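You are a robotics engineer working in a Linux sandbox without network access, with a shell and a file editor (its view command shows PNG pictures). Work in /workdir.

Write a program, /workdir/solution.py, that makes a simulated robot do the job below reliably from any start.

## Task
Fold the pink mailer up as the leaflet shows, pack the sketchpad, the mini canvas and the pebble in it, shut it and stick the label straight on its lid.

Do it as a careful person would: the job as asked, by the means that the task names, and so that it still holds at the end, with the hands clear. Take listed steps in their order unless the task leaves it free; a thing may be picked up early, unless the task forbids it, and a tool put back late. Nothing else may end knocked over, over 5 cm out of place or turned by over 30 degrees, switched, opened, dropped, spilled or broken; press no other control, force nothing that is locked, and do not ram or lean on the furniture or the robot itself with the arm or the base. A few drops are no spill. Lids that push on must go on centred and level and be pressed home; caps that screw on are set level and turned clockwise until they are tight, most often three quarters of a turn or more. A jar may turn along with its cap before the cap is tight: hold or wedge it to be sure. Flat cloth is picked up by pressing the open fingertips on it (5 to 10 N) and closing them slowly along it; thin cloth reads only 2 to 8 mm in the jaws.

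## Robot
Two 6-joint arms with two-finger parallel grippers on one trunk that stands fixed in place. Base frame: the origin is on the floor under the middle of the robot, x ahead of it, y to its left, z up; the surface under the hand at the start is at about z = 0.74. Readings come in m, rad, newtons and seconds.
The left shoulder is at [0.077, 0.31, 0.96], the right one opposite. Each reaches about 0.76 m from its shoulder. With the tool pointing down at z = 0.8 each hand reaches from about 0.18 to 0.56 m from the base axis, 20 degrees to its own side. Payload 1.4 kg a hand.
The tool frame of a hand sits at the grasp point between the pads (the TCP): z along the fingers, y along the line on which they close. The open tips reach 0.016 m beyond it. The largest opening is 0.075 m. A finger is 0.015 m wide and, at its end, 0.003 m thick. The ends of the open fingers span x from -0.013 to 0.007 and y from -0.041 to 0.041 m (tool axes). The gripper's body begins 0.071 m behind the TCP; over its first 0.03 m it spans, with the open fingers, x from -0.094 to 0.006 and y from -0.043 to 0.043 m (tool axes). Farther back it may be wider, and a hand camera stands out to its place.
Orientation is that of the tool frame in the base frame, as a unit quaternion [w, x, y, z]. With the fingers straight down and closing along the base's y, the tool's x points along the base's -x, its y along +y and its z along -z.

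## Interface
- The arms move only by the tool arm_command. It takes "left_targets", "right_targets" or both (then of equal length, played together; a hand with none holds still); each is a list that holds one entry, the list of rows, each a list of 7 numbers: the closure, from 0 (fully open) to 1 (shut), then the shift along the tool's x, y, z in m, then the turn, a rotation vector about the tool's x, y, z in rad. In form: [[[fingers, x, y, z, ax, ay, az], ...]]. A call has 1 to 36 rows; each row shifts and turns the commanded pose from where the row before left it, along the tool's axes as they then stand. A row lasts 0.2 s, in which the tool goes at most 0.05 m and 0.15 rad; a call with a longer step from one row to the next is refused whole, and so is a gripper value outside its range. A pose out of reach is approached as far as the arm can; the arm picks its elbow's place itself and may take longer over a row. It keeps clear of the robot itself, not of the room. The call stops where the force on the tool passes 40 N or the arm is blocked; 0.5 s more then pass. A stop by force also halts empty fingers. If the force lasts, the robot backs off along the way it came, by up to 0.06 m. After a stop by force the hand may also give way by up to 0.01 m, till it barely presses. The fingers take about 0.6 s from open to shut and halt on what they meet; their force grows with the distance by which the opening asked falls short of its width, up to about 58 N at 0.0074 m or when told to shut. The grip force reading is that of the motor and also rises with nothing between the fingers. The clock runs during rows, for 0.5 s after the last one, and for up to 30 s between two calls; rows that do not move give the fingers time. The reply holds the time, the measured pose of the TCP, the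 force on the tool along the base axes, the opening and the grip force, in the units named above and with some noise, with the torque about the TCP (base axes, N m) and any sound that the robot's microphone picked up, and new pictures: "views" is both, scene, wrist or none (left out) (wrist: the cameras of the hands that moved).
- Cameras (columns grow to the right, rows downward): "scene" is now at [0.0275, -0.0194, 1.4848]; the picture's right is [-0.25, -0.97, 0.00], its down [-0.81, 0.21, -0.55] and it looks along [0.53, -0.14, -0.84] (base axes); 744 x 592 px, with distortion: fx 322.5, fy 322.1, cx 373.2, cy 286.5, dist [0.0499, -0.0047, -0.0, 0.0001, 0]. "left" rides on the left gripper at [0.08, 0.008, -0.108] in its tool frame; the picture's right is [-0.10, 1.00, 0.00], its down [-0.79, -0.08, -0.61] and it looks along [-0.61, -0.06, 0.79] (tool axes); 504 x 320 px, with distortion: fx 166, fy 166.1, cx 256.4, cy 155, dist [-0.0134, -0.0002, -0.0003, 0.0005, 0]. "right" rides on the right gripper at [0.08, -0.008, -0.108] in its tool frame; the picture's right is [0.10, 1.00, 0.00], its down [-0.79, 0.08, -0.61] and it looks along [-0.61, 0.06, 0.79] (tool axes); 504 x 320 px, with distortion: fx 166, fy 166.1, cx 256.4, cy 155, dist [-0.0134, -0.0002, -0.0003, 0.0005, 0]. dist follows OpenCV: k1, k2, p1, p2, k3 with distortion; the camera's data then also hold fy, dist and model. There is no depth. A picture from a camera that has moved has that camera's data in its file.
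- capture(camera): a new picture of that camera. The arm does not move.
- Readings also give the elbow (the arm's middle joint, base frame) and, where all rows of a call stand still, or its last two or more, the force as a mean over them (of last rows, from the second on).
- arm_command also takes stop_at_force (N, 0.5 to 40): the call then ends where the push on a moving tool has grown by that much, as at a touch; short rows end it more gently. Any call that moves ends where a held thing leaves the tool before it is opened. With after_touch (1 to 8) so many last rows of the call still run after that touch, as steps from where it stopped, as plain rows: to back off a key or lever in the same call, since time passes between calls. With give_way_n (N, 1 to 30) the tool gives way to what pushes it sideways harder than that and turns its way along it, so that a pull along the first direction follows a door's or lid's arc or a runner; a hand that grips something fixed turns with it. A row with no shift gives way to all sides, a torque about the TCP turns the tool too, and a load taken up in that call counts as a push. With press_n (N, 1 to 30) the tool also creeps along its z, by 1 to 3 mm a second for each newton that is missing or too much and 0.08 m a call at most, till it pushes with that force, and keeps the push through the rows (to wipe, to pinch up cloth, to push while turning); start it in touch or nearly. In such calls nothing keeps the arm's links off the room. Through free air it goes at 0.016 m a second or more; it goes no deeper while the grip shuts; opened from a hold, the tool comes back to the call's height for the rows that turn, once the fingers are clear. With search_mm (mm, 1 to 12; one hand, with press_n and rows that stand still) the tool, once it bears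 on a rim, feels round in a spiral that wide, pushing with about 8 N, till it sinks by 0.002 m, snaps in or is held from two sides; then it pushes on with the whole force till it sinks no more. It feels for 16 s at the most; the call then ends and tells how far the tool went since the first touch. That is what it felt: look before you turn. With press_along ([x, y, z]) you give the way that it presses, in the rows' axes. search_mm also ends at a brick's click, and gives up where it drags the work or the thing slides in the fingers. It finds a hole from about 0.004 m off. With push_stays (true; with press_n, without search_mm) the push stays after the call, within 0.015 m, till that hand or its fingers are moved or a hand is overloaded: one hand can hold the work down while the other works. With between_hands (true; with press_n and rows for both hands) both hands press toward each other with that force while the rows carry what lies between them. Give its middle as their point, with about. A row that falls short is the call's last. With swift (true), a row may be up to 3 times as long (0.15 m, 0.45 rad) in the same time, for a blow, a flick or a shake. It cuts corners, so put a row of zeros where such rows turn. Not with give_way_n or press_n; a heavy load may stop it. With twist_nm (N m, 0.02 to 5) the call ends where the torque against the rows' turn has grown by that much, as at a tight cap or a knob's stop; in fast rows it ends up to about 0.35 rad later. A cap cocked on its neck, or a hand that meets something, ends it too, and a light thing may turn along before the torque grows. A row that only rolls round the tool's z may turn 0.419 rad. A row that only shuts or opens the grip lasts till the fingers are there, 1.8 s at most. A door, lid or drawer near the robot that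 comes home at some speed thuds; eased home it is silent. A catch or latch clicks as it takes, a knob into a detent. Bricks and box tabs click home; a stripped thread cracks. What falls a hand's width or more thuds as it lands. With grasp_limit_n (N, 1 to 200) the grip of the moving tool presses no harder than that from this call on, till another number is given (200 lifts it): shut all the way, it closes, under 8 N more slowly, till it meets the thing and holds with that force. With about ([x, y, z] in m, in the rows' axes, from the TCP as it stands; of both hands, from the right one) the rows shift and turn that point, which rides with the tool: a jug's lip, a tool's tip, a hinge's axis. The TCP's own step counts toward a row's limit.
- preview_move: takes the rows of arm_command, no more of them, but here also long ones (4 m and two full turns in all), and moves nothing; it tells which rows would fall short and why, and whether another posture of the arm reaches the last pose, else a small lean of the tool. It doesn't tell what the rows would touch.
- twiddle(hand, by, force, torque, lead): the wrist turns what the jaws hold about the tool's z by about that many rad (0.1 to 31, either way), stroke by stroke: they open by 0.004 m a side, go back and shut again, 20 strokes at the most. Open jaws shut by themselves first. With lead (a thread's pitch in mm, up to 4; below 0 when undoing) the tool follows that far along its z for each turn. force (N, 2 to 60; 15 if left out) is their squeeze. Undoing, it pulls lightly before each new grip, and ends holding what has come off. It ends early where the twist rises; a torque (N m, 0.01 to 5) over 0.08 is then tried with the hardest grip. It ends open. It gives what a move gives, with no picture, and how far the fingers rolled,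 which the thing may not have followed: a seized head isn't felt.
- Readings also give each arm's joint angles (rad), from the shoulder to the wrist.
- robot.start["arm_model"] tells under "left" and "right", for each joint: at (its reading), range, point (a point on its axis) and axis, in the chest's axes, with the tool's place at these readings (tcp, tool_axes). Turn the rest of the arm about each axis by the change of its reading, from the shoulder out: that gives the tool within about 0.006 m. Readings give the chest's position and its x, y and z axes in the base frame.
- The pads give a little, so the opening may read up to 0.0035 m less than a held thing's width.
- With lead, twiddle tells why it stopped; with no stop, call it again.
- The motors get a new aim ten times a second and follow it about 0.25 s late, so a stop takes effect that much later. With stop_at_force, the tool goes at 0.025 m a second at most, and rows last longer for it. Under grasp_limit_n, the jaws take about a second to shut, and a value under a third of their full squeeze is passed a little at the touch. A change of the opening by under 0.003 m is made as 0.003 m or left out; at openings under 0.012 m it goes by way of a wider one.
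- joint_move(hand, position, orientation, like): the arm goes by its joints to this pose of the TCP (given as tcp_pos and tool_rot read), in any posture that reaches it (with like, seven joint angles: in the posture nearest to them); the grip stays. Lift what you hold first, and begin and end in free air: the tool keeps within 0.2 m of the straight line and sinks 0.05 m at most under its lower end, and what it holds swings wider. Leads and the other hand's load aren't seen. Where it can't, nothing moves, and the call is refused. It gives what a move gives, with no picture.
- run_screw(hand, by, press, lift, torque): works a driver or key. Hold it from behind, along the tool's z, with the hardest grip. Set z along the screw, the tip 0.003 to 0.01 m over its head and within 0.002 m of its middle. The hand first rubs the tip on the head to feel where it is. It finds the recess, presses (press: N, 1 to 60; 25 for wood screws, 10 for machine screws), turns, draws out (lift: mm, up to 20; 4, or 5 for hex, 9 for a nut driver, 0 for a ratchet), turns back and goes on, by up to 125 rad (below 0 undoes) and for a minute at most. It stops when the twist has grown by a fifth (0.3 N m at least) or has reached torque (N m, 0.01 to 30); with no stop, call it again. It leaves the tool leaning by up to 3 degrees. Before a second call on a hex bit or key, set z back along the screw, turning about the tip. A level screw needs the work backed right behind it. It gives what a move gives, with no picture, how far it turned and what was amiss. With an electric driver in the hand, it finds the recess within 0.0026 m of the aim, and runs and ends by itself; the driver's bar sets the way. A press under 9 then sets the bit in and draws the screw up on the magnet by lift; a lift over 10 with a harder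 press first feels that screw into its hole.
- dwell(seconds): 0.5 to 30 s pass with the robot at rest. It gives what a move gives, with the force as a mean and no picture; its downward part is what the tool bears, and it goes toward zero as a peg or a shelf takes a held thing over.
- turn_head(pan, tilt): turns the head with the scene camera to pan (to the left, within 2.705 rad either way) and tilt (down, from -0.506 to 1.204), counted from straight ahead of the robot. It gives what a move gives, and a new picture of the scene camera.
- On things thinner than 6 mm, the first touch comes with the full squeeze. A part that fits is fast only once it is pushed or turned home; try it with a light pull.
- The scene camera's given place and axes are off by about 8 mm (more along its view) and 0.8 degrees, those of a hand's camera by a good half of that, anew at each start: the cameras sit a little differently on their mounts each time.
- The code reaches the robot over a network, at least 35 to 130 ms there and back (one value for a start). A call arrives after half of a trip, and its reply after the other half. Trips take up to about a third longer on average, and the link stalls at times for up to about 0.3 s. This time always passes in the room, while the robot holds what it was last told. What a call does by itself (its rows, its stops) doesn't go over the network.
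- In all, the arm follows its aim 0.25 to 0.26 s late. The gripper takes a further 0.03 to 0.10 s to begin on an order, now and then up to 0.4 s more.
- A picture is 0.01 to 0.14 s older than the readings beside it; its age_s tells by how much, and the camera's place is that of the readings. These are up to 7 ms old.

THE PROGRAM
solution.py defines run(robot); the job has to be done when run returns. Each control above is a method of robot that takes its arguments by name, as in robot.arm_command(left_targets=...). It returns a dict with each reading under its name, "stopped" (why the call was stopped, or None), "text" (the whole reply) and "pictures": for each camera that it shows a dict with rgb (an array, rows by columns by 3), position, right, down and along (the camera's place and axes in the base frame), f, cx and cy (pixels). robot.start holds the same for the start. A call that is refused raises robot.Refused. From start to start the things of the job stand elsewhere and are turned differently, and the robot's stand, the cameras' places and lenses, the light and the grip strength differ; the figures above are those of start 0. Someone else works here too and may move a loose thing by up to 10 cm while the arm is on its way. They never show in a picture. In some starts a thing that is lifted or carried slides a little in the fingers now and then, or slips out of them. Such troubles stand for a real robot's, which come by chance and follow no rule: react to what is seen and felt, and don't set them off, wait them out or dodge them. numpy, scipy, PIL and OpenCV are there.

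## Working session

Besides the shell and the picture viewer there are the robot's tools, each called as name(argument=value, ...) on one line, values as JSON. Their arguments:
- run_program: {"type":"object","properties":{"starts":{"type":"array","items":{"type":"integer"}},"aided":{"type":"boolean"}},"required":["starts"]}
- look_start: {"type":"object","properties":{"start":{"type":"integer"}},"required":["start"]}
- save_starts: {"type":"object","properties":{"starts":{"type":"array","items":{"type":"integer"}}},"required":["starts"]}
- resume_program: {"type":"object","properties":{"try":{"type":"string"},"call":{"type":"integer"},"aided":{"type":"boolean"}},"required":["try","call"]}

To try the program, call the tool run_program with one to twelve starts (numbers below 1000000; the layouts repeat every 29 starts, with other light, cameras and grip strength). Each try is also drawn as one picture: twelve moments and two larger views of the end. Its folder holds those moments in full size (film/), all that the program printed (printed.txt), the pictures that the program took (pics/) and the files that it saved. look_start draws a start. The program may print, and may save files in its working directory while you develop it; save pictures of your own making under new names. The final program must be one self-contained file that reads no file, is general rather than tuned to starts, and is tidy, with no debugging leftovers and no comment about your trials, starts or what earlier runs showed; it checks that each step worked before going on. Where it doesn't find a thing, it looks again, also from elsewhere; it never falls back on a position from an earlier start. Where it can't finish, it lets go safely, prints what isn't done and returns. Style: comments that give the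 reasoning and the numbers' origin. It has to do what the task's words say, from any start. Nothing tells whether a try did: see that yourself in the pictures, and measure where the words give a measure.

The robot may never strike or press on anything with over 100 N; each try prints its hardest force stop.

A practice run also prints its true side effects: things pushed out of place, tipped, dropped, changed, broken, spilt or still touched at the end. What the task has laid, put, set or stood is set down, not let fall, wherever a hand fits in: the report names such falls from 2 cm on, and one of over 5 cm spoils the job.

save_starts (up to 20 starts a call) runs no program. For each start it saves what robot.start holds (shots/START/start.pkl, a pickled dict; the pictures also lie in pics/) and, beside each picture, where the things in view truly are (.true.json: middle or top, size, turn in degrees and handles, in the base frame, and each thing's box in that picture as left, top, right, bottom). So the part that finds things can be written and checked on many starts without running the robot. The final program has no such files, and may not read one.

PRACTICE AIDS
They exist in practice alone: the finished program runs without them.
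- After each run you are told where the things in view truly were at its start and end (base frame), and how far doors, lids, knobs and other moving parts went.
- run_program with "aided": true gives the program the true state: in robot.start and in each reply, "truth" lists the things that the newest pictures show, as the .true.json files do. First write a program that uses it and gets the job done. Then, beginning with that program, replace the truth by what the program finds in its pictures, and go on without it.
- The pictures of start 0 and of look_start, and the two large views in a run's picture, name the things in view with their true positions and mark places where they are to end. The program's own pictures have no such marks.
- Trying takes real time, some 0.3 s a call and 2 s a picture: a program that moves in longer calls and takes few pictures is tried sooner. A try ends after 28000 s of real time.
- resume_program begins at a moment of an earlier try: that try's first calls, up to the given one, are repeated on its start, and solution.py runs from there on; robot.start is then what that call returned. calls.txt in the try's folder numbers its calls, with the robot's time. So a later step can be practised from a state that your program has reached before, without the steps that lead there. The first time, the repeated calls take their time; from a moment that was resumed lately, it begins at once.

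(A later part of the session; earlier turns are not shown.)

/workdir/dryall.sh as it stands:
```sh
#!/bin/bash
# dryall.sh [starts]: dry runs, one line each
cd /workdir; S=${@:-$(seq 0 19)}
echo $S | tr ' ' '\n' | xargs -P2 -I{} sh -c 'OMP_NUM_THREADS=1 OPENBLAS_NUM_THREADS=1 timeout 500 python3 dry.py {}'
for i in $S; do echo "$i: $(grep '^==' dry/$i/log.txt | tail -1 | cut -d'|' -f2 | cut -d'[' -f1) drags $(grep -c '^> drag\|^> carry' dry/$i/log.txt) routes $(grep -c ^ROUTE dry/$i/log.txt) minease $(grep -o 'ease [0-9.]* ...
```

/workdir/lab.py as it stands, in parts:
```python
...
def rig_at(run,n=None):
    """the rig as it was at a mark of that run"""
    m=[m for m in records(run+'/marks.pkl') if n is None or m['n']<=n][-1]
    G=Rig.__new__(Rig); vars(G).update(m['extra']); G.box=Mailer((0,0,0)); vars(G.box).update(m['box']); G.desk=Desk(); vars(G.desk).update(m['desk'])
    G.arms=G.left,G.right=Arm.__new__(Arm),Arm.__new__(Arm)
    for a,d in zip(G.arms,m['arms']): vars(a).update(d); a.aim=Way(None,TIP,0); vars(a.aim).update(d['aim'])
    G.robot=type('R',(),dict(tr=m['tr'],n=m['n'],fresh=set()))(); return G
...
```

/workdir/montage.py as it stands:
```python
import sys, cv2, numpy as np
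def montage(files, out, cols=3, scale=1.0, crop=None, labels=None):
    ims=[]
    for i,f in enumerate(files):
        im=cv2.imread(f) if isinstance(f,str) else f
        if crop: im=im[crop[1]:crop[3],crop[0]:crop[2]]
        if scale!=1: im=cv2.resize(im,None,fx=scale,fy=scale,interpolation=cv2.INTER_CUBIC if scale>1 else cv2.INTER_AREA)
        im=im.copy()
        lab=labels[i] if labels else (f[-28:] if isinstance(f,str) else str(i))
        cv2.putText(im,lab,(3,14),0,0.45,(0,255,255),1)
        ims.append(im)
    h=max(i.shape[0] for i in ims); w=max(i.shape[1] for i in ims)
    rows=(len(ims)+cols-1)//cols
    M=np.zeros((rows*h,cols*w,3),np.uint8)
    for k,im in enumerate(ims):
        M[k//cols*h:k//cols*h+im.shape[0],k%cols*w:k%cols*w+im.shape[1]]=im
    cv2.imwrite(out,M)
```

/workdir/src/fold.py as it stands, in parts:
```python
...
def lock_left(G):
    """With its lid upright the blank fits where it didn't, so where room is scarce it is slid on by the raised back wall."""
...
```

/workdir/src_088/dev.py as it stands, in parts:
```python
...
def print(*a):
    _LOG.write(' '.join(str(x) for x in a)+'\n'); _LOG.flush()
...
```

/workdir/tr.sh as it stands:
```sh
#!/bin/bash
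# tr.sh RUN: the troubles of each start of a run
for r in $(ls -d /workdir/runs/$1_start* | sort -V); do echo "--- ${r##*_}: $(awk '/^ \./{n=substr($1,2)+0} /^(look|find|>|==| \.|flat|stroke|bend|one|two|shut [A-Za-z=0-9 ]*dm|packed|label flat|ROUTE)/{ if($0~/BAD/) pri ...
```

```bash
cd /workdir && cat > t35.py <<'EOF'
from lab import *
G=rig_at('/workdir/runs/088_start73',278); G.desk.face_down={}
t=time.time(); G.slack=0
try:
    G.rehearsing=True; G.ease=1; G.floor=0
    lock_left(G); print('ok',G.ease,G.why)
except Trouble as e: print('T',e)
print(time.time()-t)
EOF
python3 t35.py; time ./dryall.sh 1 9 15 19
```

```text
ok 0.052480266066913375 the other arm
25.713823795318604
1:  call 374 t 805 real 56  drags 7 routes 1 minease 0.30 out of reach  | done;
9:  call 378 t 786 real 57  drags 7 routes 1 minease 0.51 other things  | done;
15:  call 386 t 820 real 116  drags 10 routes 0 minease 0.18 the card meets things  | done;
19:  call 376 t 805 real 70  drags 7 routes 0 minease 0.47 the card meets things  | done;
real	2m53.840s
user	4m56.170s
sys	0m0.504s
```

```bash
cd /workdir && ./mk.py say=0 lost=7 && rm -rf src_089 && cp -r src src_089
```

```text
built 3018
```

run_program(starts=[60,67,73,20,21,22,23,24,25,26,27,28])

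```text
start 60: the program ran to its end; ended at 995 s after 474 calls; force stops 0; side effects: none; picture: runs/089_start60/film.png
truly, at the start (base frame, m): pink mailer middle [0.407, -0.359, 0.741], turned -116.0 degrees; sketchpad middle [0.293, 0.146, 0.754], turned -19.0 degrees; pink mailer inside top [0.41, -0.361, 0.743], turned -116.0 degrees; mini canvas middle [0.383, 0.161, 0.754], turned -103.0 degrees; pebble middle [0.36, 0.085, 0.755], turned 73.0 degrees; label middle [0.497, 0.085, 0.821], turned -107.0 degrees; pink mailer left front ear middle [0.377, -0.216, 0.741], turned to -0.0 degrees (shut 90.0, open 0.0); pink mailer front wall middle [0.325, -0.32, 0.741], turned to 0.0 degrees (shut 90.0, open 0.0); pink mailer left outer wall middle [0.461, -0.247, 0.741], turned to -0.0 degrees (shut 90.0, open 0.0); pink mailer left wall top middle [0.476, -0.215, 0.741], turned to 0.0 degrees (shut 90.0, open 0.0); pink mailer left inner wall middle [0.491, -0.184, 0.741], turned to 0.0 degrees (shut 90.0, open 0.0); pink mailer right front ear middle [0.276, -0.425, 0.741], turned to -0.0 degrees (shut 90.0, open 0.0); pink mailer left back ear middle [0.537, -0.293, 0.741], turned to 0.0 degrees (shut 90.0, open 0.0); pink mailer right outer wall middle [0.352, -0.472, 0.741], turned to -0.0 degrees (shut 90.0, open 0.0); pink mailer back wall middle [0.488, -0.399, 0.741], turned to -0.0 degrees (shut 90.0, open 0.0); pink mailer right wall top middle [0.337, -0.503, 0.741], turned to 0.0 degrees (shut 90.0, open 0.0)
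truly, at the end (base frame, m): label middle [0.401, -0.125, 0.804], turned -103.0 degrees; pink mailer right wall top middle [0.384, -0.191, 0.805], turned to 89.5 degrees (shut 90.0, open 0.0); folded white t-shirt middle [0.387, -0.77, 0.771], turned -89.0 degrees; pink mailer right outer wall middle [0.383, -0.195, 0.773], turned to 89.6 degrees (shut 90.0, open 0.0); folded teal t-shirt middle [0.397, -0.766, 0.75], turned -91.0 degrees; pink mailer right inner wall middle [0.385, -0.188, 0.774], turned to 89.8 degrees (shut 90.0, open 0.0)
truly, parts that move: pink mailer left front ear turns from 90 (shut) to 0 (open) degrees: -0 at the start, -0 to 163.5 on the way, 89.5 at the end; pink mailer front wall turns from 90 (shut) to 0 (open) degrees: 0 at the start, 0 to 92.3 on the way, 89.3 at the end; pink mailer left outer wall turns from 90 (shut) to 0 (open) degrees: -0 at the start, -0.1 to 90.4 on the way, 89.6 at the end; pink mailer left wall top turns from 90 (shut) to 0 (open) degrees: 0 at the start, -0.5 to 108.7 on the way, 88 at the end; pink mailer left inner wall turns from 90 (shut) to 0 (open) degrees: 0 at the start, 0 to 110.5 on the way, 91.4 at the end; pink mailer right front ear turns from 90 (shut) to 0 (open) degrees: -0 at the start, -0 to 164.4 on the way, 89.5 at the end; pink mailer left back ear turns from 90 (shut) to 0 (open) degrees: 0 at the start, 0 to 169.1 on the way, 89.5 at the end; pink mailer right outer wall turns from 90 (shut) to 0 (open) degrees: -0 at the start, -0.1 to 90 on the way, 89.6 at the end

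start 67: the program ran to its end; ended at 1133 s after 521 calls; force stops 1, the hardest at 40 N; side effects: none; picture: runs/089_start67/film.png
truly, at the start (base frame, m): pink mailer middle [0.468, -0.22, 0.741], turned -129.0 degrees; sketchpad middle [0.395, 0.165, 0.754], turned -13.0 degrees; pink mailer inside top [0.471, -0.222, 0.743], turned -129.0 degrees; mini canvas middle [0.484, 0.188, 0.754], turned -97.0 degrees; pebble middle [0.468, 0.11, 0.755], turned 79.0 degrees; label middle [0.604, 0.124, 0.821], turned -101.0 degrees; pink mailer right front ear middle [0.326, -0.253, 0.741], turned to -0.0 degrees (shut 90.0, open 0.0); pink mailer front wall middle [0.398, -0.163, 0.741], turned to 0.0 degrees (shut 90.0, open 0.0); pink mailer right outer wall middle [0.389, -0.317, 0.741], turned to -0.0 degrees (shut 90.0, open 0.0); pink mailer right wall top middle [0.367, -0.344, 0.741], turned to 0.0 degrees (shut 90.0, open 0.0); pink mailer right inner wall middle [0.345, -0.37, 0.741], turned to 0.0 degrees (shut 90.0, open 0.0); pink mailer left front ear middle [0.473, -0.074, 0.741], turned to -0.0 degrees (shut 90.0, open 0.0); pink mailer right back ear middle [0.464, -0.366, 0.741], turned to 0.0 degrees (shut 90.0, open 0.0); pink mailer back wall middle [0.539, -0.277, 0.741], turned to -0.0 degrees (shut 90.0, open 0.0); pink mailer left outer wall middle [0.547, -0.123, 0.741], turned to -0.0 degrees (shut 90.0, open 0.0); pink mailer left wall top middle [0.569, -0.096, 0.741], turned to 0.0 degrees (shut 90.0, open 0.0)
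truly, at the end (base frame, m): label middle [0.404, -0.125, 0.804], turned -103.0 degrees; folded white t-shirt middle [0.437, -0.67, 0.771], turned -89.0 degrees; folded teal t-shirt middle [0.447, -0.666, 0.75], turned -91.0 degrees; pink mailer right wall top middle [0.386, -0.188, 0.804], turned to 92.7 degrees (shut 90.0, open 0.0); pink mailer right outer wall middle [0.385, -0.191, 0.773], turned to 89.6 degrees (shut 90.0, open 0.0); pink mailer right inner wall middle [0.387, -0.184, 0.773], turned to 86.7 degrees (shut 90.0, open 0.0); pink mailer right lid wing middle [0.389, -0.18, 0.779], turned to 89.4 degrees (shut 90.0, open 0.0)
truly, parts that move: pink mailer right front ear turns from 90 (shut) to 0 (open) degrees: -0 at the start, -0 to 164.8 on the way, 89.5 at the end; pink mailer front wall turns from 90 (shut) to 0 (open) degrees: 0 at the start, -0.3 to 92.3 on the way, 89.3 at the end; pink mailer right outer wall turns from 90 (shut) to 0 (open) degrees: -0 at the start, -0.1 to 89.9 on the way, 89.6 at the end; pink mailer right wall top turns from 90 (shut) to 0 (open) degrees: 0 at the start, -0.6 to 103.6 on the way, 92.7 at the end; pink mailer right inner wall turns from 90 (shut) to 0 (open) degrees: 0 at the start, 0 to 108.1 on the way, 86.7 at the end; pink mailer left front ear turns from 90 (shut) to 0 (open) degrees: -0 at the start, -0 to 166.7 on the way, 89.5 at the end; pink mailer right back ear turns from 90 (shut) to 0 (open) degrees: 0 at the start, 0 to 158.8 on the way, 89.5 at the end; pink mailer back wall turns from 90 (shut) to 0 (open) degrees: -0 at the start, -1.5 to 92.3 on the way, 91 at the end

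start 73: the program ran to its end; ended at 1437 s after 679 calls; force stops 0; side effects: none; picture: runs/089_start73/film.png
truly, at the start (base frame, m): pink mailer middle [0.407, -0.386, 0.741], turned -49.0 degrees; sketchpad middle [0.383, -0.055, 0.754], turned 70.0 degrees; pink mailer inside top [0.41, -0.383, 0.743], turned -49.0 degrees; mini canvas middle [0.37, 0.035, 0.754], turned -14.0 degrees; pebble middle [0.446, 0.011, 0.755], turned 162.0 degrees; label middle [0.449, 0.147, 0.821], turned -18.0 degrees; pink mailer left wall top middle [0.301, -0.266, 0.741], turned to 0.0 degrees (shut 90.0, open 0.0); pink mailer left inner wall middle [0.278, -0.24, 0.741], turned to 0.0 degrees (shut 90.0, open 0.0); pink mailer left outer wall middle [0.324, -0.292, 0.741], turned to -0.0 degrees (shut 90.0, open 0.0); pink mailer left front ear middle [0.263, -0.358, 0.741], turned to -0.0 degrees (shut 90.0, open 0.0); pink mailer left back ear middle [0.397, -0.24, 0.741], turned to 0.0 degrees (shut 90.0, open 0.0); small grey board middle [0.427, 0.08, 0.743], turned -18.0 degrees; pink mailer front wall middle [0.339, -0.446, 0.741], turned to 0.0 degrees (shut 90.0, open 0.0); pink mailer back wall middle [0.475, -0.326, 0.741], turned to -0.0 degrees (shut 90.0, open 0.0); pink mailer left lid wing middle [0.472, -0.188, 0.741], turned to 0.0 degrees (shut 90.0, open 0.0); label feeder middle [0.461, 0.186, 0.783], turned -18.0 degrees
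truly, at the end (base frame, m): label middle [0.383, -0.241, 0.804], turned -112.0 degrees; pink mailer right wall top middle [0.353, -0.309, 0.805], turned to 90.1 degrees (shut 90.0, open 0.0); pink mailer right outer wall middle [0.352, -0.312, 0.773], turned to 89.6 degrees (shut 90.0, open 0.0); pink mailer right lid wing middle [0.358, -0.302, 0.779], turned to 89.1 degrees (shut 90.0, open 0.0); pink mailer right inner wall middle [0.355, -0.306, 0.773], turned to 89.2 degrees (shut 90.0, open 0.0); pink mailer lid middle [0.391, -0.227, 0.802], turned to 91.5 degrees (shut 90.0, open 0.0); pink mailer front wall middle [0.336, -0.203, 0.773], turned to 89.4 degrees (shut 90.0, open 0.0); pink mailer back wall middle [0.444, -0.251, 0.773], turned to 90.8 degrees (shut 90.0, open 0.0); folded white t-shirt middle [0.387, -0.77, 0.771], turned -89.0 degrees; folded teal t-shirt middle [0.397, -0.766, 0.75], turned -91.0 degrees; pink mailer left wall top middle [0.428, -0.145, 0.805], turned to 83.6 degrees (shut 90.0, open 0.0); label feeder middle [0.461, 0.186, 0.783], turned -18.0 degrees; pink mailer left inner wall middle [0.426, -0.148, 0.774], turned to 95.7 degrees (shut 90.0, open 0.0)
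truly, parts that move: pink mailer left wall top turns from 90 (shut) to 0 (open) degrees: 0 at the start, -0.8 to 98.9 on the way, 83.6 at the end; pink mailer left inner wall turns from 90 (shut) to 0 (open) degrees: 0 at the start, 0 to 110.9 on the way, 95.7 at the end; pink mailer left outer wall turns from 90 (shut) to 0 (open) degrees: -0 at the start, -0.1 to 90.4 on the way, 89.6 at the end; pink mailer left front ear turns from 90 (shut) to 0 (open) degrees: -0 at the start, -0 to 166.7 on the way, 89.5 at the end; pink mailer left back ear turns from 90 (shut) to 0 (open) degrees: 0 at the start, 0 to 167.2 on the way, 89.5 at the end; pink mailer front wall turns from 90 (shut) to 0 (open) degrees: 0 at the start, 0 to 92.3 on the way, 89.4 at the end; pink mailer back wall turns from 90 (shut) to 0 (open) degrees: -0 at the start, -0.2 to 92.3 on the way, 90.8 at the end; pink mailer left lid wing turns from 90 (shut) to 0 (open) degrees: 0 at the start, 0 to 165.6 on the way, 89.1 at the end

start 20: the program ran to its end; ended at 1094 s after 516 calls; force stops 0; side effects: none; picture: runs/089_start20/film.png
truly, at the start (base frame, m): pink mailer middle [0.353, -0.13, 0.741], turned -41.0 degrees; sketchpad middle [0.31, 0.269, 0.754], turned 14.0 degrees; pink mailer inside top [0.356, -0.127, 0.743], turned -41.0 degrees; mini canvas middle [0.378, 0.33, 0.754], turned -70.0 degrees; pebble middle [0.4, 0.253, 0.755], turned 106.0 degrees; label middle [0.515, 0.328, 0.821], turned -74.0 degrees; pink mailer left outer wall middle [0.258, -0.049, 0.741], turned to -0.0 degrees (shut 90.0, open 0.0); pink mailer left wall top middle [0.232, -0.026, 0.741], turned to 0.0 degrees (shut 90.0, open 0.0); pink mailer left back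 ear middle [0.323, 0.013, 0.741], turned to 0.0 degrees (shut 90.0, open 0.0); pink mailer left inner wall middle [0.206, -0.004, 0.741], turned to 0.0 degrees (shut 90.0, open 0.0); pink mailer left front ear middle [0.207, -0.122, 0.741], turned to -0.0 degrees (shut 90.0, open 0.0); small grey board middle [0.447, 0.308, 0.743], turned -74.0 degrees; pink mailer left lid wing middle [0.391, 0.075, 0.741], turned to 0.0 degrees (shut 90.0, open 0.0); pink mailer back wall middle [0.412, -0.062, 0.741], turned to -0.0 degrees (shut 90.0, open 0.0); pink mailer front wall middle [0.294, -0.199, 0.741], turned to 0.0 degrees (shut 90.0, open 0.0); pink mailer lid middle [0.47, 0.006, 0.741], turned to -0.0 degrees (shut 90.0, open 0.0)
truly, at the end (base frame, m): label middle [0.323, -0.114, 0.804], turned -97.0 degrees; folded white t-shirt middle [0.339, -0.576, 0.771], turned -95.0 degrees; folded teal t-shirt middle [0.347, -0.566, 0.75], turned -91.0 degrees; pink mailer right wall top middle [0.304, -0.19, 0.804], turned to 91.3 degrees (shut 90.0, open 0.0); pink mailer right outer wall middle [0.303, -0.193, 0.773], turned to 89.6 degrees (shut 90.0, open 0.0); small grey board middle [0.447, 0.308, 0.743], turned -74.0 degrees; pink mailer right inner wall middle [0.304, -0.186, 0.773], turned to 88.1 degrees (shut 90.0, open 0.0); pink mailer right lid wing middle [0.306, -0.183, 0.779], turned to 89.1 degrees (shut 90.0, open 0.0); label feeder middle [0.554, 0.339, 0.783], turned -74.0 degrees; yellow t-shirt middle [0.607, -0.554, 0.768], its own corners (two of the hem, then the upper outer ends) [[0.67, -0.572, 0.742], [0.642, -0.485, 0.742], [0.611, -0.458, 0.741], [0.651, -0.636, 0.741]], the middle of its top edge [0.508, -0.533, 0.742], 20% lying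 open; pink mailer lid middle [0.325, -0.102, 0.802], turned to 91.5 degrees (shut 90.0, open 0.0)
truly, parts that move: pink mailer left outer wall turns from 90 (shut) to 0 (open) degrees: -0 at the start, -0.2 to 90.4 on the way, 89.6 at the end; pink mailer left wall top turns from 90 (shut) to 0 (open) degrees: 0 at the start, -0.6 to 101.7 on the way, 87.5 at the end; pink mailer left back ear turns from 90 (shut) to 0 (open) degrees: 0 at the start, 0 to 168.8 on the way, 89.5 at the end; pink mailer left inner wall turns from 90 (shut) to 0 (open) degrees: 0 at the start, 0 to 108.4 on the way, 91.9 at the end; pink mailer left front ear turns from 90 (shut) to 0 (open) degrees: -0 at the start, -0 to 166.7 on the way, 89.5 at the end; pink mailer left lid wing turns from 90 (shut) to 0 (open) degrees: 0 at the start, -0.2 to 166.4 on the way, 89.1 at the end; pink mailer back wall turns from 90 (shut) to 0 (open) degrees: -0 at the start, -0.3 to 92.3 on the way, 90.8 at the end; pink mailer front wall turns from 90 (shut) to 0 (open) degrees: 0 at the start, -0.5 to 92.3 on the way, 89.4 at the end

start 21: the program ran to its end; ended at 686 s after 314 calls; force stops 0; side effects: none; picture: runs/089_start21/film.png
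truly, at the start (base frame, m): pink mailer middle [0.448, -0.101, 0.741], turned -88.0 degrees; sketchpad middle [0.727, 0.288, 0.754], turned -168.0 degrees; pink mailer inside top [0.452, -0.101, 0.743], turned -88.0 degrees; mini canvas middle [0.656, 0.23, 0.754], turned 108.0 degrees; pebble middle [0.637, 0.307, 0.755], turned -76.0 degrees; label middle [0.52, 0.237, 0.821], turned 104.0 degrees; pink mailer front wall middle [0.358, -0.104, 0.741], turned to 0.0 degrees (shut 90.0, open 0.0); pink mailer left front ear middle [0.356, 0.013, 0.741], turned to -0.0 degrees (shut 90.0, open 0.0); pink mailer left outer wall middle [0.445, 0.024, 0.741], turned to -0.0 degrees (shut 90.0, open 0.0); pink mailer right front ear middle [0.362, -0.22, 0.741], turned to -0.0 degrees (shut 90.0, open 0.0); pink mailer left wall top middle [0.444, 0.059, 0.741], turned to 0.0 degrees (shut 90.0, open 0.0); pink mailer left inner wall middle [0.443, 0.093, 0.741], turned to 0.0 degrees (shut 90.0, open 0.0); pink mailer right outer wall middle [0.452, -0.226, 0.741], turned to -0.0 degrees (shut 90.0, open 0.0); pink mailer left back ear middle [0.534, 0.017, 0.741], turned to 0.0 degrees (shut 90.0, open 0.0); pink mailer back wall middle [0.539, -0.099, 0.741], turned to -0.0 degrees (shut 90.0, open 0.0); pink mailer right wall top middle [0.453, -0.261, 0.741], turned to 0.0 degrees (shut 90.0, open 0.0)
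truly, at the end (base frame, m): pink mailer middle [0.425, -0.05, 0.741], turned -99.0 degrees; sketchpad middle [0.727, 0.288, 0.754], turned -168.0 degrees; pink mailer inside top [0.429, -0.05, 0.743], turned -99.0 degrees; mini canvas middle [0.656, 0.23, 0.754], turned 108.0 degrees; pebble middle [0.637, 0.307, 0.755], turned -76.0 degrees; label middle [0.52, 0.237, 0.821], turned 104.0 degrees; pink mailer right lid wing middle [0.471, -0.163, 0.863], turned to -1.2 degrees (shut 90.0, open 0.0); pink mailer right wall top middle [0.412, -0.139, 0.804], turned to 91.0 degrees (shut 90.0, open 0.0); pink mailer tuck flap middle [0.49, -0.06, 0.947], turned to -1.4 degrees (shut 90.0, open 0.0); pink mailer right outer wall middle [0.411, -0.142, 0.773], turned to 89.6 degrees (shut 90.0, open 0.0); pink mailer lid middle [0.486, -0.059, 0.862], turned to -1.2 degrees (shut 90.0, open 0.0); pink mailer right inner wall middle [0.412, -0.135, 0.773], turned to 88.3 degrees (shut 90.0, open 0.0); pink mailer front wall middle [0.367, -0.04, 0.773], turned to 89.8 degrees (shut 90.0, open 0.0); pink mailer back wall middle [0.484, -0.059, 0.773], turned to 89.3 degrees (shut 90.0, open 0.0); pink mailer left wall top middle [0.439, 0.04, 0.805], turned to 88.7 degrees (shut 90.0, open 0.0); pink mailer left lid wing middle [0.503, 0.045, 0.863], turned to -0.0 degrees (shut 90.0, open 0.0)
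truly, parts that move: pink mailer front wall turns from 90 (shut) to 0 (open) degrees: 0 at the start, -0.9 to 92.3 on the way, 89.8 at the end; pink mailer left front ear turns from 90 (shut) to 0 (open) degrees: -0 at the start, -0 to 167 on the way, 89.5 at the end; pink mailer left outer wall turns from 90 (shut) to 0 (open) degrees: -0 at the start, -0.1 to 90.4 on the way, 89.6 at the end; pink mailer right front ear turns from 90 (shut) to 0 (open) degrees: -0 at the start, -0 to 167.6 on the way, 89.5 at the end; pink mailer left wall top turns from 90 (shut) to 0 (open) degrees: 0 at the start, -0.4 to 105.5 on the way, 88.7 at the end; pink mailer left inner wall turns from 90 (shut) to 0 (open) degrees: 0 at the start, 0 to 108.7 on the way, 90.6 at the end; pink mailer right outer wall turns from 90 (shut) to 0 (open) degrees: -0 at the start, -0.1 to 89.9 on the way, 89.6 at the end; pink mailer left back ear turns from 90 (shut) to 0 (open) degrees: 0 at the start, 0 to 167.5 on the way, 89.5 at the end

start 22: the program ran to its end; ended at 1092 s after 510 calls; force stops 0; side effects: none; picture: runs/089_start22/film.png
truly, at the start (base frame, m): pink mailer middle [0.326, -0.2, 0.741], turned -78.0 degrees; sketchpad middle [0.283, 0.108, 0.754], turned -5.0 degrees; pink mailer inside top [0.33, -0.2, 0.743], turned -78.0 degrees; mini canvas middle [0.367, 0.143, 0.754], turned -89.0 degrees; pebble middle [0.363, 0.063, 0.755], turned 87.0 degrees; label middle [0.495, 0.096, 0.821], turned -93.0 degrees; pink mailer front wall middle [0.238, -0.22, 0.741], turned to 0.0 degrees (shut 90.0, open 0.0); pink mailer left front ear middle [0.214, -0.106, 0.741], turned to -0.0 degrees (shut 90.0, open 0.0); pink mailer left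 outer wall middle [0.299, -0.078, 0.741], turned to -0.0 degrees (shut 90.0, open 0.0); pink mailer left wall top middle [0.292, -0.044, 0.741], turned to 0.0 degrees (shut 90.0, open 0.0); pink mailer back wall middle [0.414, -0.181, 0.741], turned to -0.0 degrees (shut 90.0, open 0.0); pink mailer left back ear middle [0.388, -0.068, 0.741], turned to 0.0 degrees (shut 90.0, open 0.0); pink mailer right front ear middle [0.263, -0.333, 0.741], turned to -0.0 degrees (shut 90.0, open 0.0); pink mailer left inner wall middle [0.284, -0.011, 0.741], turned to 0.0 degrees (shut 90.0, open 0.0); pink mailer right outer wall middle [0.352, -0.323, 0.741], turned to -0.0 degrees (shut 90.0, open 0.0); pink mailer right back ear middle [0.438, -0.295, 0.741], turned to 0.0 degrees (shut 90.0, open 0.0)
truly, at the end (base frame, m): label middle [0.396, -0.117, 0.804], turned -101.0 degrees; folded white t-shirt middle [0.337, -0.72, 0.771], turned -89.0 degrees; folded teal t-shirt middle [0.347, -0.716, 0.75], turned -91.0 degrees; pink mailer right wall top middle [0.379, -0.185, 0.805], turned to 88.7 degrees (shut 90.0, open 0.0); pink mailer right outer wall middle [0.378, -0.188, 0.773], turned to 89.6 degrees (shut 90.0, open 0.0); pink mailer right inner wall middle [0.38, -0.181, 0.774], turned to 90.7 degrees (shut 90.0, open 0.0)
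truly, parts that move: pink mailer front wall turns from 90 (shut) to 0 (open) degrees: 0 at the start, -0.8 to 92.3 on the way, 89.4 at the end; pink mailer left front ear turns from 90 (shut) to 0 (open) degrees: -0 at the start, -0 to 167.9 on the way, 89.5 at the end; pink mailer left outer wall turns from 90 (shut) to 0 (open) degrees: -0 at the start, -0.3 to 90.4 on the way, 89.6 at the end; pink mailer left wall top turns from 90 (shut) to 0 (open) degrees: 0 at the start, -0.4 to 99.5 on the way, 87.9 at the end; pink mailer back wall turns from 90 (shut) to 0 (open) degrees: -0 at the start, -0.2 to 92.3 on the way, 90.8 at the end; pink mailer left back ear turns from 90 (shut) to 0 (open) degrees: 0 at the start, 0 to 166 on the way, 89.5 at the end; pink mailer right front ear turns from 90 (shut) to 0 (open) degrees: -0 at the start, -0 to 168.4 on the way, 89.5 at the end; pink mailer left inner wall turns from 90 (shut) to 0 (open) degrees: 0 at the start, 0 to 108.2 on the way, 91.4 at the end

start 23: the program ran to its end; ended at 535 s after 217 calls; force stops 0; side effects: none; picture: runs/089_start23/film.png
truly, at the start (base frame, m): pink mailer middle [0.461, -0.325, 0.741], turned -116.0 degrees; sketchpad middle [0.581, 0.195, 0.754], turned -144.0 degrees; pink mailer inside top [0.465, -0.327, 0.743], turned -116.0 degrees; mini canvas middle [0.542, 0.112, 0.754], turned 133.0 degrees; pebble middle [0.492, 0.175, 0.755], turned -51.0 degrees; label middle [0.415, 0.062, 0.821], turned 129.0 degrees; pink mailer front wall middle [0.38, -0.286, 0.741], turned to 0.0 degrees (shut 90.0, open 0.0); pink mailer left front ear middle [0.432, -0.182, 0.741], turned to -0.0 degrees (shut 90.0, open 0.0); label feeder middle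 [0.383, 0.037, 0.783], turned 129.0 degrees; pink mailer right front ear middle [0.33, -0.39, 0.741], turned to -0.0 degrees (shut 90.0, open 0.0); pink mailer left outer wall middle [0.516, -0.213, 0.741], turned to -0.0 degrees (shut 90.0, open 0.0); pink mailer left wall top middle [0.531, -0.182, 0.741], turned to 0.0 degrees (shut 90.0, open 0.0); pink mailer left inner wall middle [0.546, -0.151, 0.741], turned to 0.0 degrees (shut 90.0, open 0.0); pink mailer right outer wall middle [0.406, -0.438, 0.741], turned to -0.0 degrees (shut 90.0, open 0.0); pink mailer right wall top middle [0.391, -0.469, 0.741], turned to 0.0 degrees (shut 90.0, open 0.0); pink mailer back wall middle [0.542, -0.365, 0.741], turned to -0.0 degrees (shut 90.0, open 0.0)
truly, at the end (base frame, m): pink mailer middle [0.404, -0.272, 0.741], turned -49.0 degrees; sketchpad middle [0.581, 0.195, 0.754], turned -144.0 degrees; pink mailer inside top [0.407, -0.27, 0.743], turned -49.0 degrees; mini canvas middle [0.542, 0.112, 0.754], turned 133.0 degrees; pebble middle [0.492, 0.175, 0.755], turned -51.0 degrees; label middle [0.415, 0.062, 0.821], turned 129.0 degrees; pink mailer right front ear middle [0.395, -0.4, 0.768], turned to 85.9 degrees (shut 90.0, open 0.0); pink mailer front wall middle [0.335, -0.331, 0.742], turned to 0.1 degrees (shut 90.0, open 0.0); pink mailer left front ear middle [0.276, -0.26, 0.768], turned to 85.0 degrees (shut 90.0, open 0.0); pink mailer right outer wall middle [0.485, -0.367, 0.742], turned to 0.1 degrees (shut 90.0, open 0.0); pink mailer right wall top middle [0.507, -0.394, 0.742], turned to -0.3 degrees (shut 90.0, open 0.0); pink mailer right inner wall middle [0.529, -0.418, 0.752], turned to 19.7 degrees (shut 90.0, open 0.0); pink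 mailer left outer wall middle [0.322, -0.177, 0.742], turned to 0.0 degrees (shut 90.0, open 0.0); folded white t-shirt middle [0.437, -0.77, 0.771], turned -89.0 degrees; pink mailer left wall top middle [0.3, -0.151, 0.742], turned to 0.3 degrees (shut 90.0, open 0.0); folded teal t-shirt middle [0.447, -0.766, 0.75], turned -91.0 degrees
truly, parts that move: pink mailer front wall turns from 90 (shut) to 0 (open) degrees: 0 at the start, -0.9 to 0.2 on the way, 0.1 at the end; pink mailer left front ear turns from 90 (shut) to 0 (open) degrees: -0 at the start, -0 to 161.5 on the way, 85 at the end; pink mailer right front ear turns from 90 (shut) to 0 (open) degrees: -0 at the start, -0 to 166.8 on the way, 85.9 at the end; pink mailer left outer wall turns from 90 (shut) to 0 (open) degrees: -0 at the start, -0.7 to 0.3 on the way, 0 at the end; pink mailer left wall top turns from 90 (shut) to 0 (open) degrees: 0 at the start, -1.5 to 4.3 on the way, 0.3 at the end; pink mailer left inner wall turns from 90 (shut) to 0 (open) degrees: 0 at the start, 0 to 66 on the way, 30.5 at the end; pink mailer right outer wall turns from 90 (shut) to 0 (open) degrees: -0 at the start, -0.1 to 0.7 on the way, 0.1 at the end; pink mailer right wall top turns from 90 (shut) to 0 (open) degrees: 0 at the start, -0.7 to 1.7 on the way, -0.3 at the end

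start 24: the program ran to its end; ended at 986 s after 459 calls; force stops 0; side effects: none; picture: runs/089_start24/film.png
truly, at the start (base frame, m): pink mailer middle [0.376, -0.094, 0.741], turned -115.0 degrees; sketchpad middle [0.366, 0.312, 0.754], turned -19.0 degrees; pink mailer inside top [0.38, -0.096, 0.743], turned -115.0 degrees; mini canvas middle [0.456, 0.327, 0.754], turned -103.0 degrees; pebble middle [0.433, 0.25, 0.755], turned 73.0 degrees; label middle [0.57, 0.251, 0.821], turned -107.0 degrees; pink mailer front wall middle [0.294, -0.057, 0.741], turned to 0.0 degrees (shut 90.0, open 0.0); pink mailer left front ear middle [0.343, 0.048, 0.741], turned to -0.0 degrees (shut 90.0, open 0.0); pink mailer right front ear middle [0.246, -0.163, 0.741], turned to -0.0 degrees (shut 90.0, open 0.0); pink mailer left outer wall middle [0.428, 0.019, 0.741], turned to -0.0 degrees (shut 90.0, open 0.0); pink mailer right outer wall middle [0.324, -0.208, 0.741], turned to -0.0 degrees (shut 90.0, open 0.0); pink mailer left wall top middle [0.443, 0.051, 0.741], turned to 0.0 degrees (shut 90.0, open 0.0); small grey board middle [0.502, 0.271, 0.743], turned -107.0 degrees; pink mailer right wall top middle [0.309, -0.24, 0.741], turned to 0.0 degrees (shut 90.0, open 0.0); pink mailer back wall middle [0.458, -0.132, 0.741], turned to -0.0 degrees (shut 90.0, open 0.0); pink mailer left inner wall middle [0.457, 0.082, 0.741], turned to 0.0 degrees (shut 90.0, open 0.0)
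truly, at the end (base frame, m): label middle [0.37, -0.115, 0.804], turned -112.0 degrees; folded white t-shirt middle [0.387, -0.62, 0.771], turned -89.0 degrees; folded teal t-shirt middle [0.397, -0.615, 0.75], turned -91.0 degrees; pink mailer right wall top middle [0.341, -0.178, 0.805], turned to 89.3 degrees (shut 90.0, open 0.0); pink mailer right outer wall middle [0.34, -0.181, 0.773], turned to 89.6 degrees (shut 90.0, open 0.0); pink mailer right inner wall middle [0.343, -0.174, 0.774], turned to 90.1 degrees (shut 90.0, open 0.0); small grey board middle [0.502, 0.271, 0.743], turned -107.0 degrees
truly, parts that move: pink mailer front wall turns from 90 (shut) to 0 (open) degrees: 0 at the start, -2.9 to 92.3 on the way, 89.3 at the end; pink mailer left front ear turns from 90 (shut) to 0 (open) degrees: -0 at the start, -0 to 164.9 on the way, 89.5 at the end; pink mailer right front ear turns from 90 (shut) to 0 (open) degrees: -0 at the start, -0 to 166.3 on the way, 89.5 at the end; pink mailer left outer wall turns from 90 (shut) to 0 (open) degrees: -0 at the start, -0.3 to 90.4 on the way, 89.6 at the end; pink mailer right outer wall turns from 90 (shut) to 0 (open) degrees: -0 at the start, -0.1 to 90.4 on the way, 89.6 at the end; pink mailer left wall top turns from 90 (shut) to 0 (open) degrees: 0 at the start, -0.6 to 110.1 on the way, 89.8 at the end; pink mailer right wall top turns from 90 (shut) to 0 (open) degrees: 0 at the start, -0.4 to 98.1 on the way, 89.3 at the end; pink mailer back wall turns from 90 (shut) to 0 (open) degrees: -0 at the start, -0.9 to 92.3 on the way, 91 at the end

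start 25: the program ran to its end; ended at 1082 s after 531 calls; force stops 0; side effects: none; picture: runs/089_start25/film.png
truly, at the start (base frame, m): pink mailer middle [0.397, -0.216, 0.741], turned -69.0 degrees; sketchpad middle [0.381, 0.096, 0.754], turned -8.0 degrees; pink mailer inside top [0.401, -0.215, 0.743], turned -69.0 degrees; mini canvas middle [0.467, 0.126, 0.754], turned -92.0 degrees; pebble middle [0.459, 0.047, 0.755], turned 84.0 degrees; label middle [0.593, 0.072, 0.821], turned -96.0 degrees; pink mailer left outer wall middle [0.353, -0.099, 0.741], turned to -0.0 degrees (shut 90.0, open 0.0); pink mailer front wall middle [0.312, -0.248, 0.741], turned to 0.0 degrees (shut 90.0, open 0.0); pink mailer left front ear middle [0.272, -0.139, 0.741], turned to -0.0 degrees (shut 90.0, open 0.0); pink mailer left wall top middle [0.341, -0.067, 0.741], turned to 0.0 degrees (shut 90.0, open 0.0); pink mailer back wall middle [0.482, -0.184, 0.741], turned to -0.0 degrees (shut 90.0, open 0.0); pink mailer left back ear middle [0.439, -0.076, 0.741], turned to 0.0 degrees (shut 90.0, open 0.0); pink mailer left inner wall middle [0.328, -0.035, 0.741], turned to 0.0 degrees (shut 90.0, open 0.0); pink mailer right front ear middle [0.354, -0.357, 0.741], turned to -0.0 degrees (shut 90.0, open 0.0); pink mailer right outer wall middle [0.441, -0.333, 0.741], turned to -0.0 degrees (shut 90.0, open 0.0); pink mailer right back ear middle [0.521, -0.294, 0.741], turned to 0.0 degrees (shut 90.0, open 0.0)
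truly, at the end (base frame, m): label middle [0.381, -0.132, 0.804], turned -117.0 degrees; pink mailer right wall top middle [0.35, -0.199, 0.805], turned to 89.4 degrees (shut 90.0, open 0.0); folded white t-shirt middle [0.437, -0.72, 0.771], turned -89.0 degrees; pink mailer right outer wall middle [0.349, -0.201, 0.773], turned to 89.6 degrees (shut 90.0, open 0.0); pink mailer right inner wall middle [0.352, -0.195, 0.774], turned to 90.0 degrees (shut 90.0, open 0.0); folded teal t-shirt middle [0.447, -0.716, 0.75], turned -91.0 degrees; pink mailer lid middle [0.391, -0.118, 0.802], turned to 91.5 degrees (shut 90.0, open 0.0)
truly, parts that move: pink mailer left outer wall turns from 90 (shut) to 0 (open) degrees: -0 at the start, -0.1 to 90.4 on the way, 89.6 at the end; pink mailer front wall turns from 90 (shut) to 0 (open) degrees: 0 at the start, -0.3 to 92.3 on the way, 89.4 at the end; pink mailer left front ear turns from 90 (shut) to 0 (open) degrees: -0 at the start, -0 to 166.3 on the way, 89.5 at the end; pink mailer left wall top turns from 90 (shut) to 0 (open) degrees: 0 at the start, -0.6 to 98.2 on the way, 86.5 at the end; pink mailer back wall turns from 90 (shut) to 0 (open) degrees: -0 at the start, -0.1 to 92.3 on the way, 90.8 at the end; pink mailer left back ear turns from 90 (shut) to 0 (open) degrees: 0 at the start, 0 to 169 on the way, 89.5 at the end; pink mailer left inner wall turns from 90 (shut) to 0 (open) degrees: 0 at the start, 0 to 109.3 on the way, 92.9 at the end; pink mailer right front ear turns from 90 (shut) to 0 (open) degrees: -0 at the start, -0 to 166.4 on the way, 89.5 at the end

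start 26: the program ran to its end; ended at 1062 s after 492 calls; force stops 0; side effects: none; picture: runs/089_start26/film.png
truly, at the start (base frame, m): pink mailer middle [0.29, -0.146, 0.741], turned -101.0 degrees; sketchpad middle [0.304, 0.271, 0.754], turned -11.0 degrees; pink mailer inside top [0.294, -0.147, 0.743], turned -101.0 degrees; mini canvas middle [0.391, 0.298, 0.754], turned -95.0 degrees; pebble middle [0.379, 0.219, 0.755], turned 81.0 degrees; label middle [0.514, 0.238, 0.821], turned -99.0 degrees; pink mailer left outer wall middle [0.314, -0.024, 0.741], turned to -0.0 degrees (shut 90.0, open 0.0); pink mailer left front ear middle [0.224, -0.015, 0.741], turned to -0.0 degrees (shut 90.0, open 0.0); pink mailer left wall top middle [0.32, 0.011, 0.741], turned to 0.0 degrees (shut 90.0, open 0.0); pink mailer left inner wall middle [0.327, 0.044, 0.741], turned to 0.0 degrees (shut 90.0, open 0.0); pink mailer front wall middle [0.201, -0.129, 0.741], turned to 0.0 degrees (shut 90.0, open 0.0); pink mailer left back ear middle [0.399, -0.049, 0.741], turned to 0.0 degrees (shut 90.0, open 0.0); pink mailer back wall middle [0.379, -0.163, 0.741], turned to -0.0 degrees (shut 90.0, open 0.0); small grey board middle [0.444, 0.249, 0.743], turned -99.0 degrees; pink mailer left lid wing middle [0.487, -0.077, 0.741], turned to 0.0 degrees (shut 90.0, open 0.0); pink mailer right front ear middle [0.18, -0.244, 0.741], turned to -0.0 degrees (shut 90.0, open 0.0)
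truly, at the end (base frame, m): label middle [0.379, -0.121, 0.804], turned -112.0 degrees; folded white t-shirt middle [0.337, -0.62, 0.771], turned -89.0 degrees; folded teal t-shirt middle [0.347, -0.616, 0.75], turned -91.0 degrees; pink mailer right wall top middle [0.349, -0.183, 0.805], turned to 90.3 degrees (shut 90.0, open 0.0); pink mailer right outer wall middle [0.348, -0.186, 0.773], turned to 89.6 degrees (shut 90.0, open 0.0); pink mailer right inner wall middle [0.351, -0.18, 0.773], turned to 89.1 degrees (shut 90.0, open 0.0); small grey board middle [0.444, 0.249, 0.743], turned -99.0 degrees
truly, parts that move: pink mailer left outer wall turns from 90 (shut) to 0 (open) degrees: -0 at the start, -0.1 to 90.4 on the way, 89.6 at the end; pink mailer left front ear turns from 90 (shut) to 0 (open) degrees: -0 at the start, -0 to 166.7 on the way, 89.5 at the end; pink mailer left wall top turns from 90 (shut) to 0 (open) degrees: 0 at the start, -0.7 to 99.7 on the way, 86.8 at the end; pink mailer left inner wall turns from 90 (shut) to 0 (open) degrees: 0 at the start, 0 to 109.4 on the way, 92.5 at the end; pink mailer front wall turns from 90 (shut) to 0 (open) degrees: 0 at the start, -1.7 to 92.3 on the way, 89.4 at the end; pink mailer left back ear turns from 90 (shut) to 0 (open) degrees: 0 at the start, 0 to 168.5 on the way, 89.5 at the end; pink mailer back wall turns from 90 (shut) to 0 (open) degrees: -0 at the start, -0.3 to 92.3 on the way, 90.8 at the end; pink mailer left lid wing turns from 90 (shut) to 0 (open) degrees: 0 at the start, 0 to 169 on the way, 91.4 at the end

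start 27: the program ran to its end; ended at 1046 s after 510 calls; force stops 0; side effects: none; picture: runs/089_start27/film.png
truly, at the start (base frame, m): pink mailer middle [0.403, -0.188, 0.741], turned -118.0 degrees; sketchpad middle [0.662, 0.122, 0.754], turned 146.0 degrees; pink mailer inside top [0.407, -0.19, 0.743], turned -118.0 degrees; mini canvas middle [0.571, 0.132, 0.754], turned 62.0 degrees; pebble middle [0.614, 0.2, 0.755], turned -122.0 degrees; label middle [0.482, 0.236, 0.821], turned 58.0 degrees; pink mailer front wall middle [0.323, -0.146, 0.741], turned to 0.0 degrees (shut 90.0, open 0.0); pink mailer left front ear middle [0.378, -0.044, 0.741], turned to -0.0 degrees (shut 90.0, open 0.0); pink mailer right front ear middle [0.271, -0.25, 0.741], turned to -0.0 degrees (shut 90.0, open 0.0); pink mailer left outer wall middle [0.461, -0.077, 0.741], turned to -0.0 degrees (shut 90.0, open 0.0); pink mailer right outer wall middle [0.346, -0.299, 0.741], turned to -0.0 degrees (shut 90.0, open 0.0); pink mailer left wall top middle [0.477, -0.046, 0.741], turned to 0.0 degrees (shut 90.0, open 0.0); pink mailer right wall top middle [0.329, -0.33, 0.741], turned to 0.0 degrees (shut 90.0, open 0.0); pink mailer back wall middle [0.484, -0.23, 0.741], turned to -0.0 degrees (shut 90.0, open 0.0); label feeder middle [0.448, 0.258, 0.783], turned 58.0 degrees; pink mailer left inner wall middle [0.493, -0.016, 0.741], turned to 0.0 degrees (shut 90.0, open 0.0)
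truly, at the end (base frame, m): label middle [0.379, -0.115, 0.804], turned 69.0 degrees; folded white t-shirt middle [0.437, -0.67, 0.771], turned -89.0 degrees; folded teal t-shirt middle [0.447, -0.666, 0.75], turned -91.0 degrees; label feeder middle [0.448, 0.258, 0.783], turned 58.0 degrees; pink mailer right wall top middle [0.357, -0.182, 0.805], turned to 88.5 degrees (shut 90.0, open 0.0); pink mailer right outer wall middle [0.356, -0.186, 0.773], turned to 89.6 degrees (shut 90.0, open 0.0); pink mailer right inner wall middle [0.358, -0.179, 0.774], turned to 90.8 degrees (shut 90.0, open 0.0)
truly, parts that move: pink mailer front wall turns from 90 (shut) to 0 (open) degrees: 0 at the start, -0.2 to 92.3 on the way, 89.3 at the end; pink mailer left front ear turns from 90 (shut) to 0 (open) degrees: -0 at the start, -0 to 167 on the way, 89.5 at the end; pink mailer right front ear turns from 90 (shut) to 0 (open) degrees: -0 at the start, -0 to 166.7 on the way, 89.5 at the end; pink mailer left outer wall turns from 90 (shut) to 0 (open) degrees: -0 at the start, -0.1 to 90.4 on the way, 89.6 at the end; pink mailer right outer wall turns from 90 (shut) to 0 (open) degrees: -0 at the start, -0.4 to 90.4 on the way, 89.6 at the end; pink mailer left wall top turns from 90 (shut) to 0 (open) degrees: 0 at the start, -0.4 to 99.7 on the way, 84 at the end; pink mailer right wall top turns from 90 (shut) to 0 (open) degrees: 0 at the start, -0.4 to 98.9 on the way, 88.5 at the end; pink mailer back wall turns from 90 (shut) to 0 (open) degrees: -0 at the start, -0.2 to 92.3 on the way, 90.8 at the end

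start 28: the program ran to its end; ended at 971 s after 471 calls; force stops 0; side effects: none; picture: runs/089_start28/film.png
truly, at the start (base frame, m): pink mailer middle [0.465, -0.186, 0.741], turned -104.0 degrees; sketchpad middle [0.385, 0.148, 0.754], turned 3.0 degrees; pink mailer inside top [0.468, -0.187, 0.743], turned -104.0 degrees; mini canvas middle [0.464, 0.195, 0.754], turned -81.0 degrees; pebble middle [0.471, 0.115, 0.755], turned 95.0 degrees; label middle [0.597, 0.166, 0.821], turned -85.0 degrees; pink mailer front wall middle [0.377, -0.164, 0.741], turned to 0.0 degrees (shut 90.0, open 0.0); pink mailer left front ear middle [0.406, -0.052, 0.741], turned to -0.0 degrees (shut 90.0, open 0.0); pink mailer right front ear middle [0.35, -0.277, 0.741], turned to -0.0 degrees (shut 90.0, open 0.0); small grey board middle [0.527, 0.16, 0.743], turned -85.0 degrees; pink mailer left outer wall middle [0.495, -0.065, 0.741], turned to -0.0 degrees (shut 90.0, open 0.0); pink mailer left wall top middle [0.503, -0.031, 0.741], turned to 0.0 degrees (shut 90.0, open 0.0); pink mailer left inner wall middle [0.512, 0.002, 0.741], turned to 0.0 degrees (shut 90.0, open 0.0); pink mailer right outer wall middle [0.434, -0.308, 0.741], turned to -0.0 degrees (shut 90.0, open 0.0); pink mailer right wall top middle [0.426, -0.341, 0.741], turned to 0.0 degrees (shut 90.0, open 0.0); pink mailer back wall middle [0.553, -0.208, 0.741], turned to -0.0 degrees (shut 90.0, open 0.0)
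truly, at the end (base frame, m): label middle [0.398, -0.121, 0.804], turned -105.0 degrees; folded white t-shirt middle [0.437, -0.67, 0.771], turned -89.0 degrees; folded teal t-shirt middle [0.447, -0.666, 0.75], turned -91.0 degrees; pink mailer right wall top middle [0.38, -0.188, 0.805], turned to 88.8 degrees (shut 90.0, open 0.0); pink mailer right outer wall middle [0.379, -0.191, 0.773], turned to 89.6 degrees (shut 90.0, open 0.0); pink mailer right inner wall middle [0.381, -0.184, 0.774], turned to 90.6 degrees (shut 90.0, open 0.0)
truly, parts that move: pink mailer front wall turns from 90 (shut) to 0 (open) degrees: 0 at the start, 0 to 90 on the way, 89.3 at the end; pink mailer left front ear turns from 90 (shut) to 0 (open) degrees: -0 at the start, -0 to 167.2 on the way, 89.5 at the end; pink mailer right front ear turns from 90 (shut) to 0 (open) degrees: -0 at the start, -0 to 166.8 on the way, 89.5 at the end; pink mailer left outer wall turns from 90 (shut) to 0 (open) degrees: -0 at the start, -0.1 to 90.4 on the way, 89.6 at the end; pink mailer left wall top turns from 90 (shut) to 0 (open) degrees: 0 at the start, -0.5 to 101 on the way, 89.7 at the end; pink mailer left inner wall turns from 90 (shut) to 0 (open) degrees: 0 at the start, 0 to 100.4 on the way, 89.6 at the end; pink mailer right outer wall turns from 90 (shut) to 0 (open) degrees: -0 at the start, -0.1 to 90.4 on the way, 89.6 at the end; pink mailer right wall top turns from 90 (shut) to 0 (open) degrees: 0 at the start, -0.5 to 98.4 on the way, 88.8 at the end
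```

```bash
cd /workdir; W=110 ./tr.sh 089 2>&1 | cut -c1-420
```

```text
--- start20: 197 DODGE 198; BAD@446; 513 the label is 6 mm from its place and turned by 7 degrees; 516 done; 
--- start21: 282 packing the sketchpad: no room to bring: out of reach; 287 packing the sketchpad: no room to bring: out of reach; 292 packing the sketchpad: no room to bring: out of reach; 297 packing the sketchpad: no room to bring: out of reach; 302 packing the sketchpad: no room to bring: out of reach; 307 packing the sketchpad: no room to bring: out of reach; 312 packing the sketchpad: no room to bring: out of r
--- start22: 201 locking the left side: no room to roll side: out of reach; 507 the label is 2 mm from its place and turned by 3 degrees; 510 done; 
--- start23: 108 raising the left flap: out of reach; 131 raising the left flap: out of reach; S(hook_flap)@171; 177 raising the left flap: out of reach; 200 raising the left flap: out of reach; 217 not done: stuck at raising the left flap; 
--- start24: R-11@362; 456 the label is 4 mm from its place and turned by 2 degrees; 459 done; 
--- start25: 528 the label is 3 mm from its place and turned by 1 degrees; 531 done; 
--- start26: 320 packing the pebble: stopped in row 6 (left hand): the held thing left the tool; the commanded pose is now the ; R-11@375; 489 the label is 5 mm from its place and turned by 1 degrees; 492 done; 
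--- start27: S(bring)@296; R-14@390; BAD@487; BAD@490; 507 the label is 3 mm from its place and turned by -0 degrees; 510 done; 
--- start28: R-9@369; BAD@425; 443 holding on to the label: the label is not to be seen in the jaws; 468 the label is 2 mm from its place and turned by 0 degrees; 471 done; 
--- start60: BAD@430; BAD@433; 471 the label is 3 mm from its place and turned by 1 degrees; 474 done; 
--- start67: 39 creasing the blank: stopped in row 7 (right hand): the force on the tool passed its limit at 40 N (the reading; 209 locking the left side: no room to roll side: out of reach; 518 the label is 6 mm from its place and turned by 1 degrees; 521 done; 
--- start73: 227 locking the left side: out of reach; 229   letting go: out of reach; 233   letting go: out of reach; S(bring_there)@241; S(bring_there)@241; S(hold_base)@254; BAD@262; 262 locking the left side: the mailer is not as it was thought to be; 331 locking the left side: the walls have fallen back; BAD@637; 676 the label is 3 mm from its place and turned by 3 degrees; 679 done; 
```

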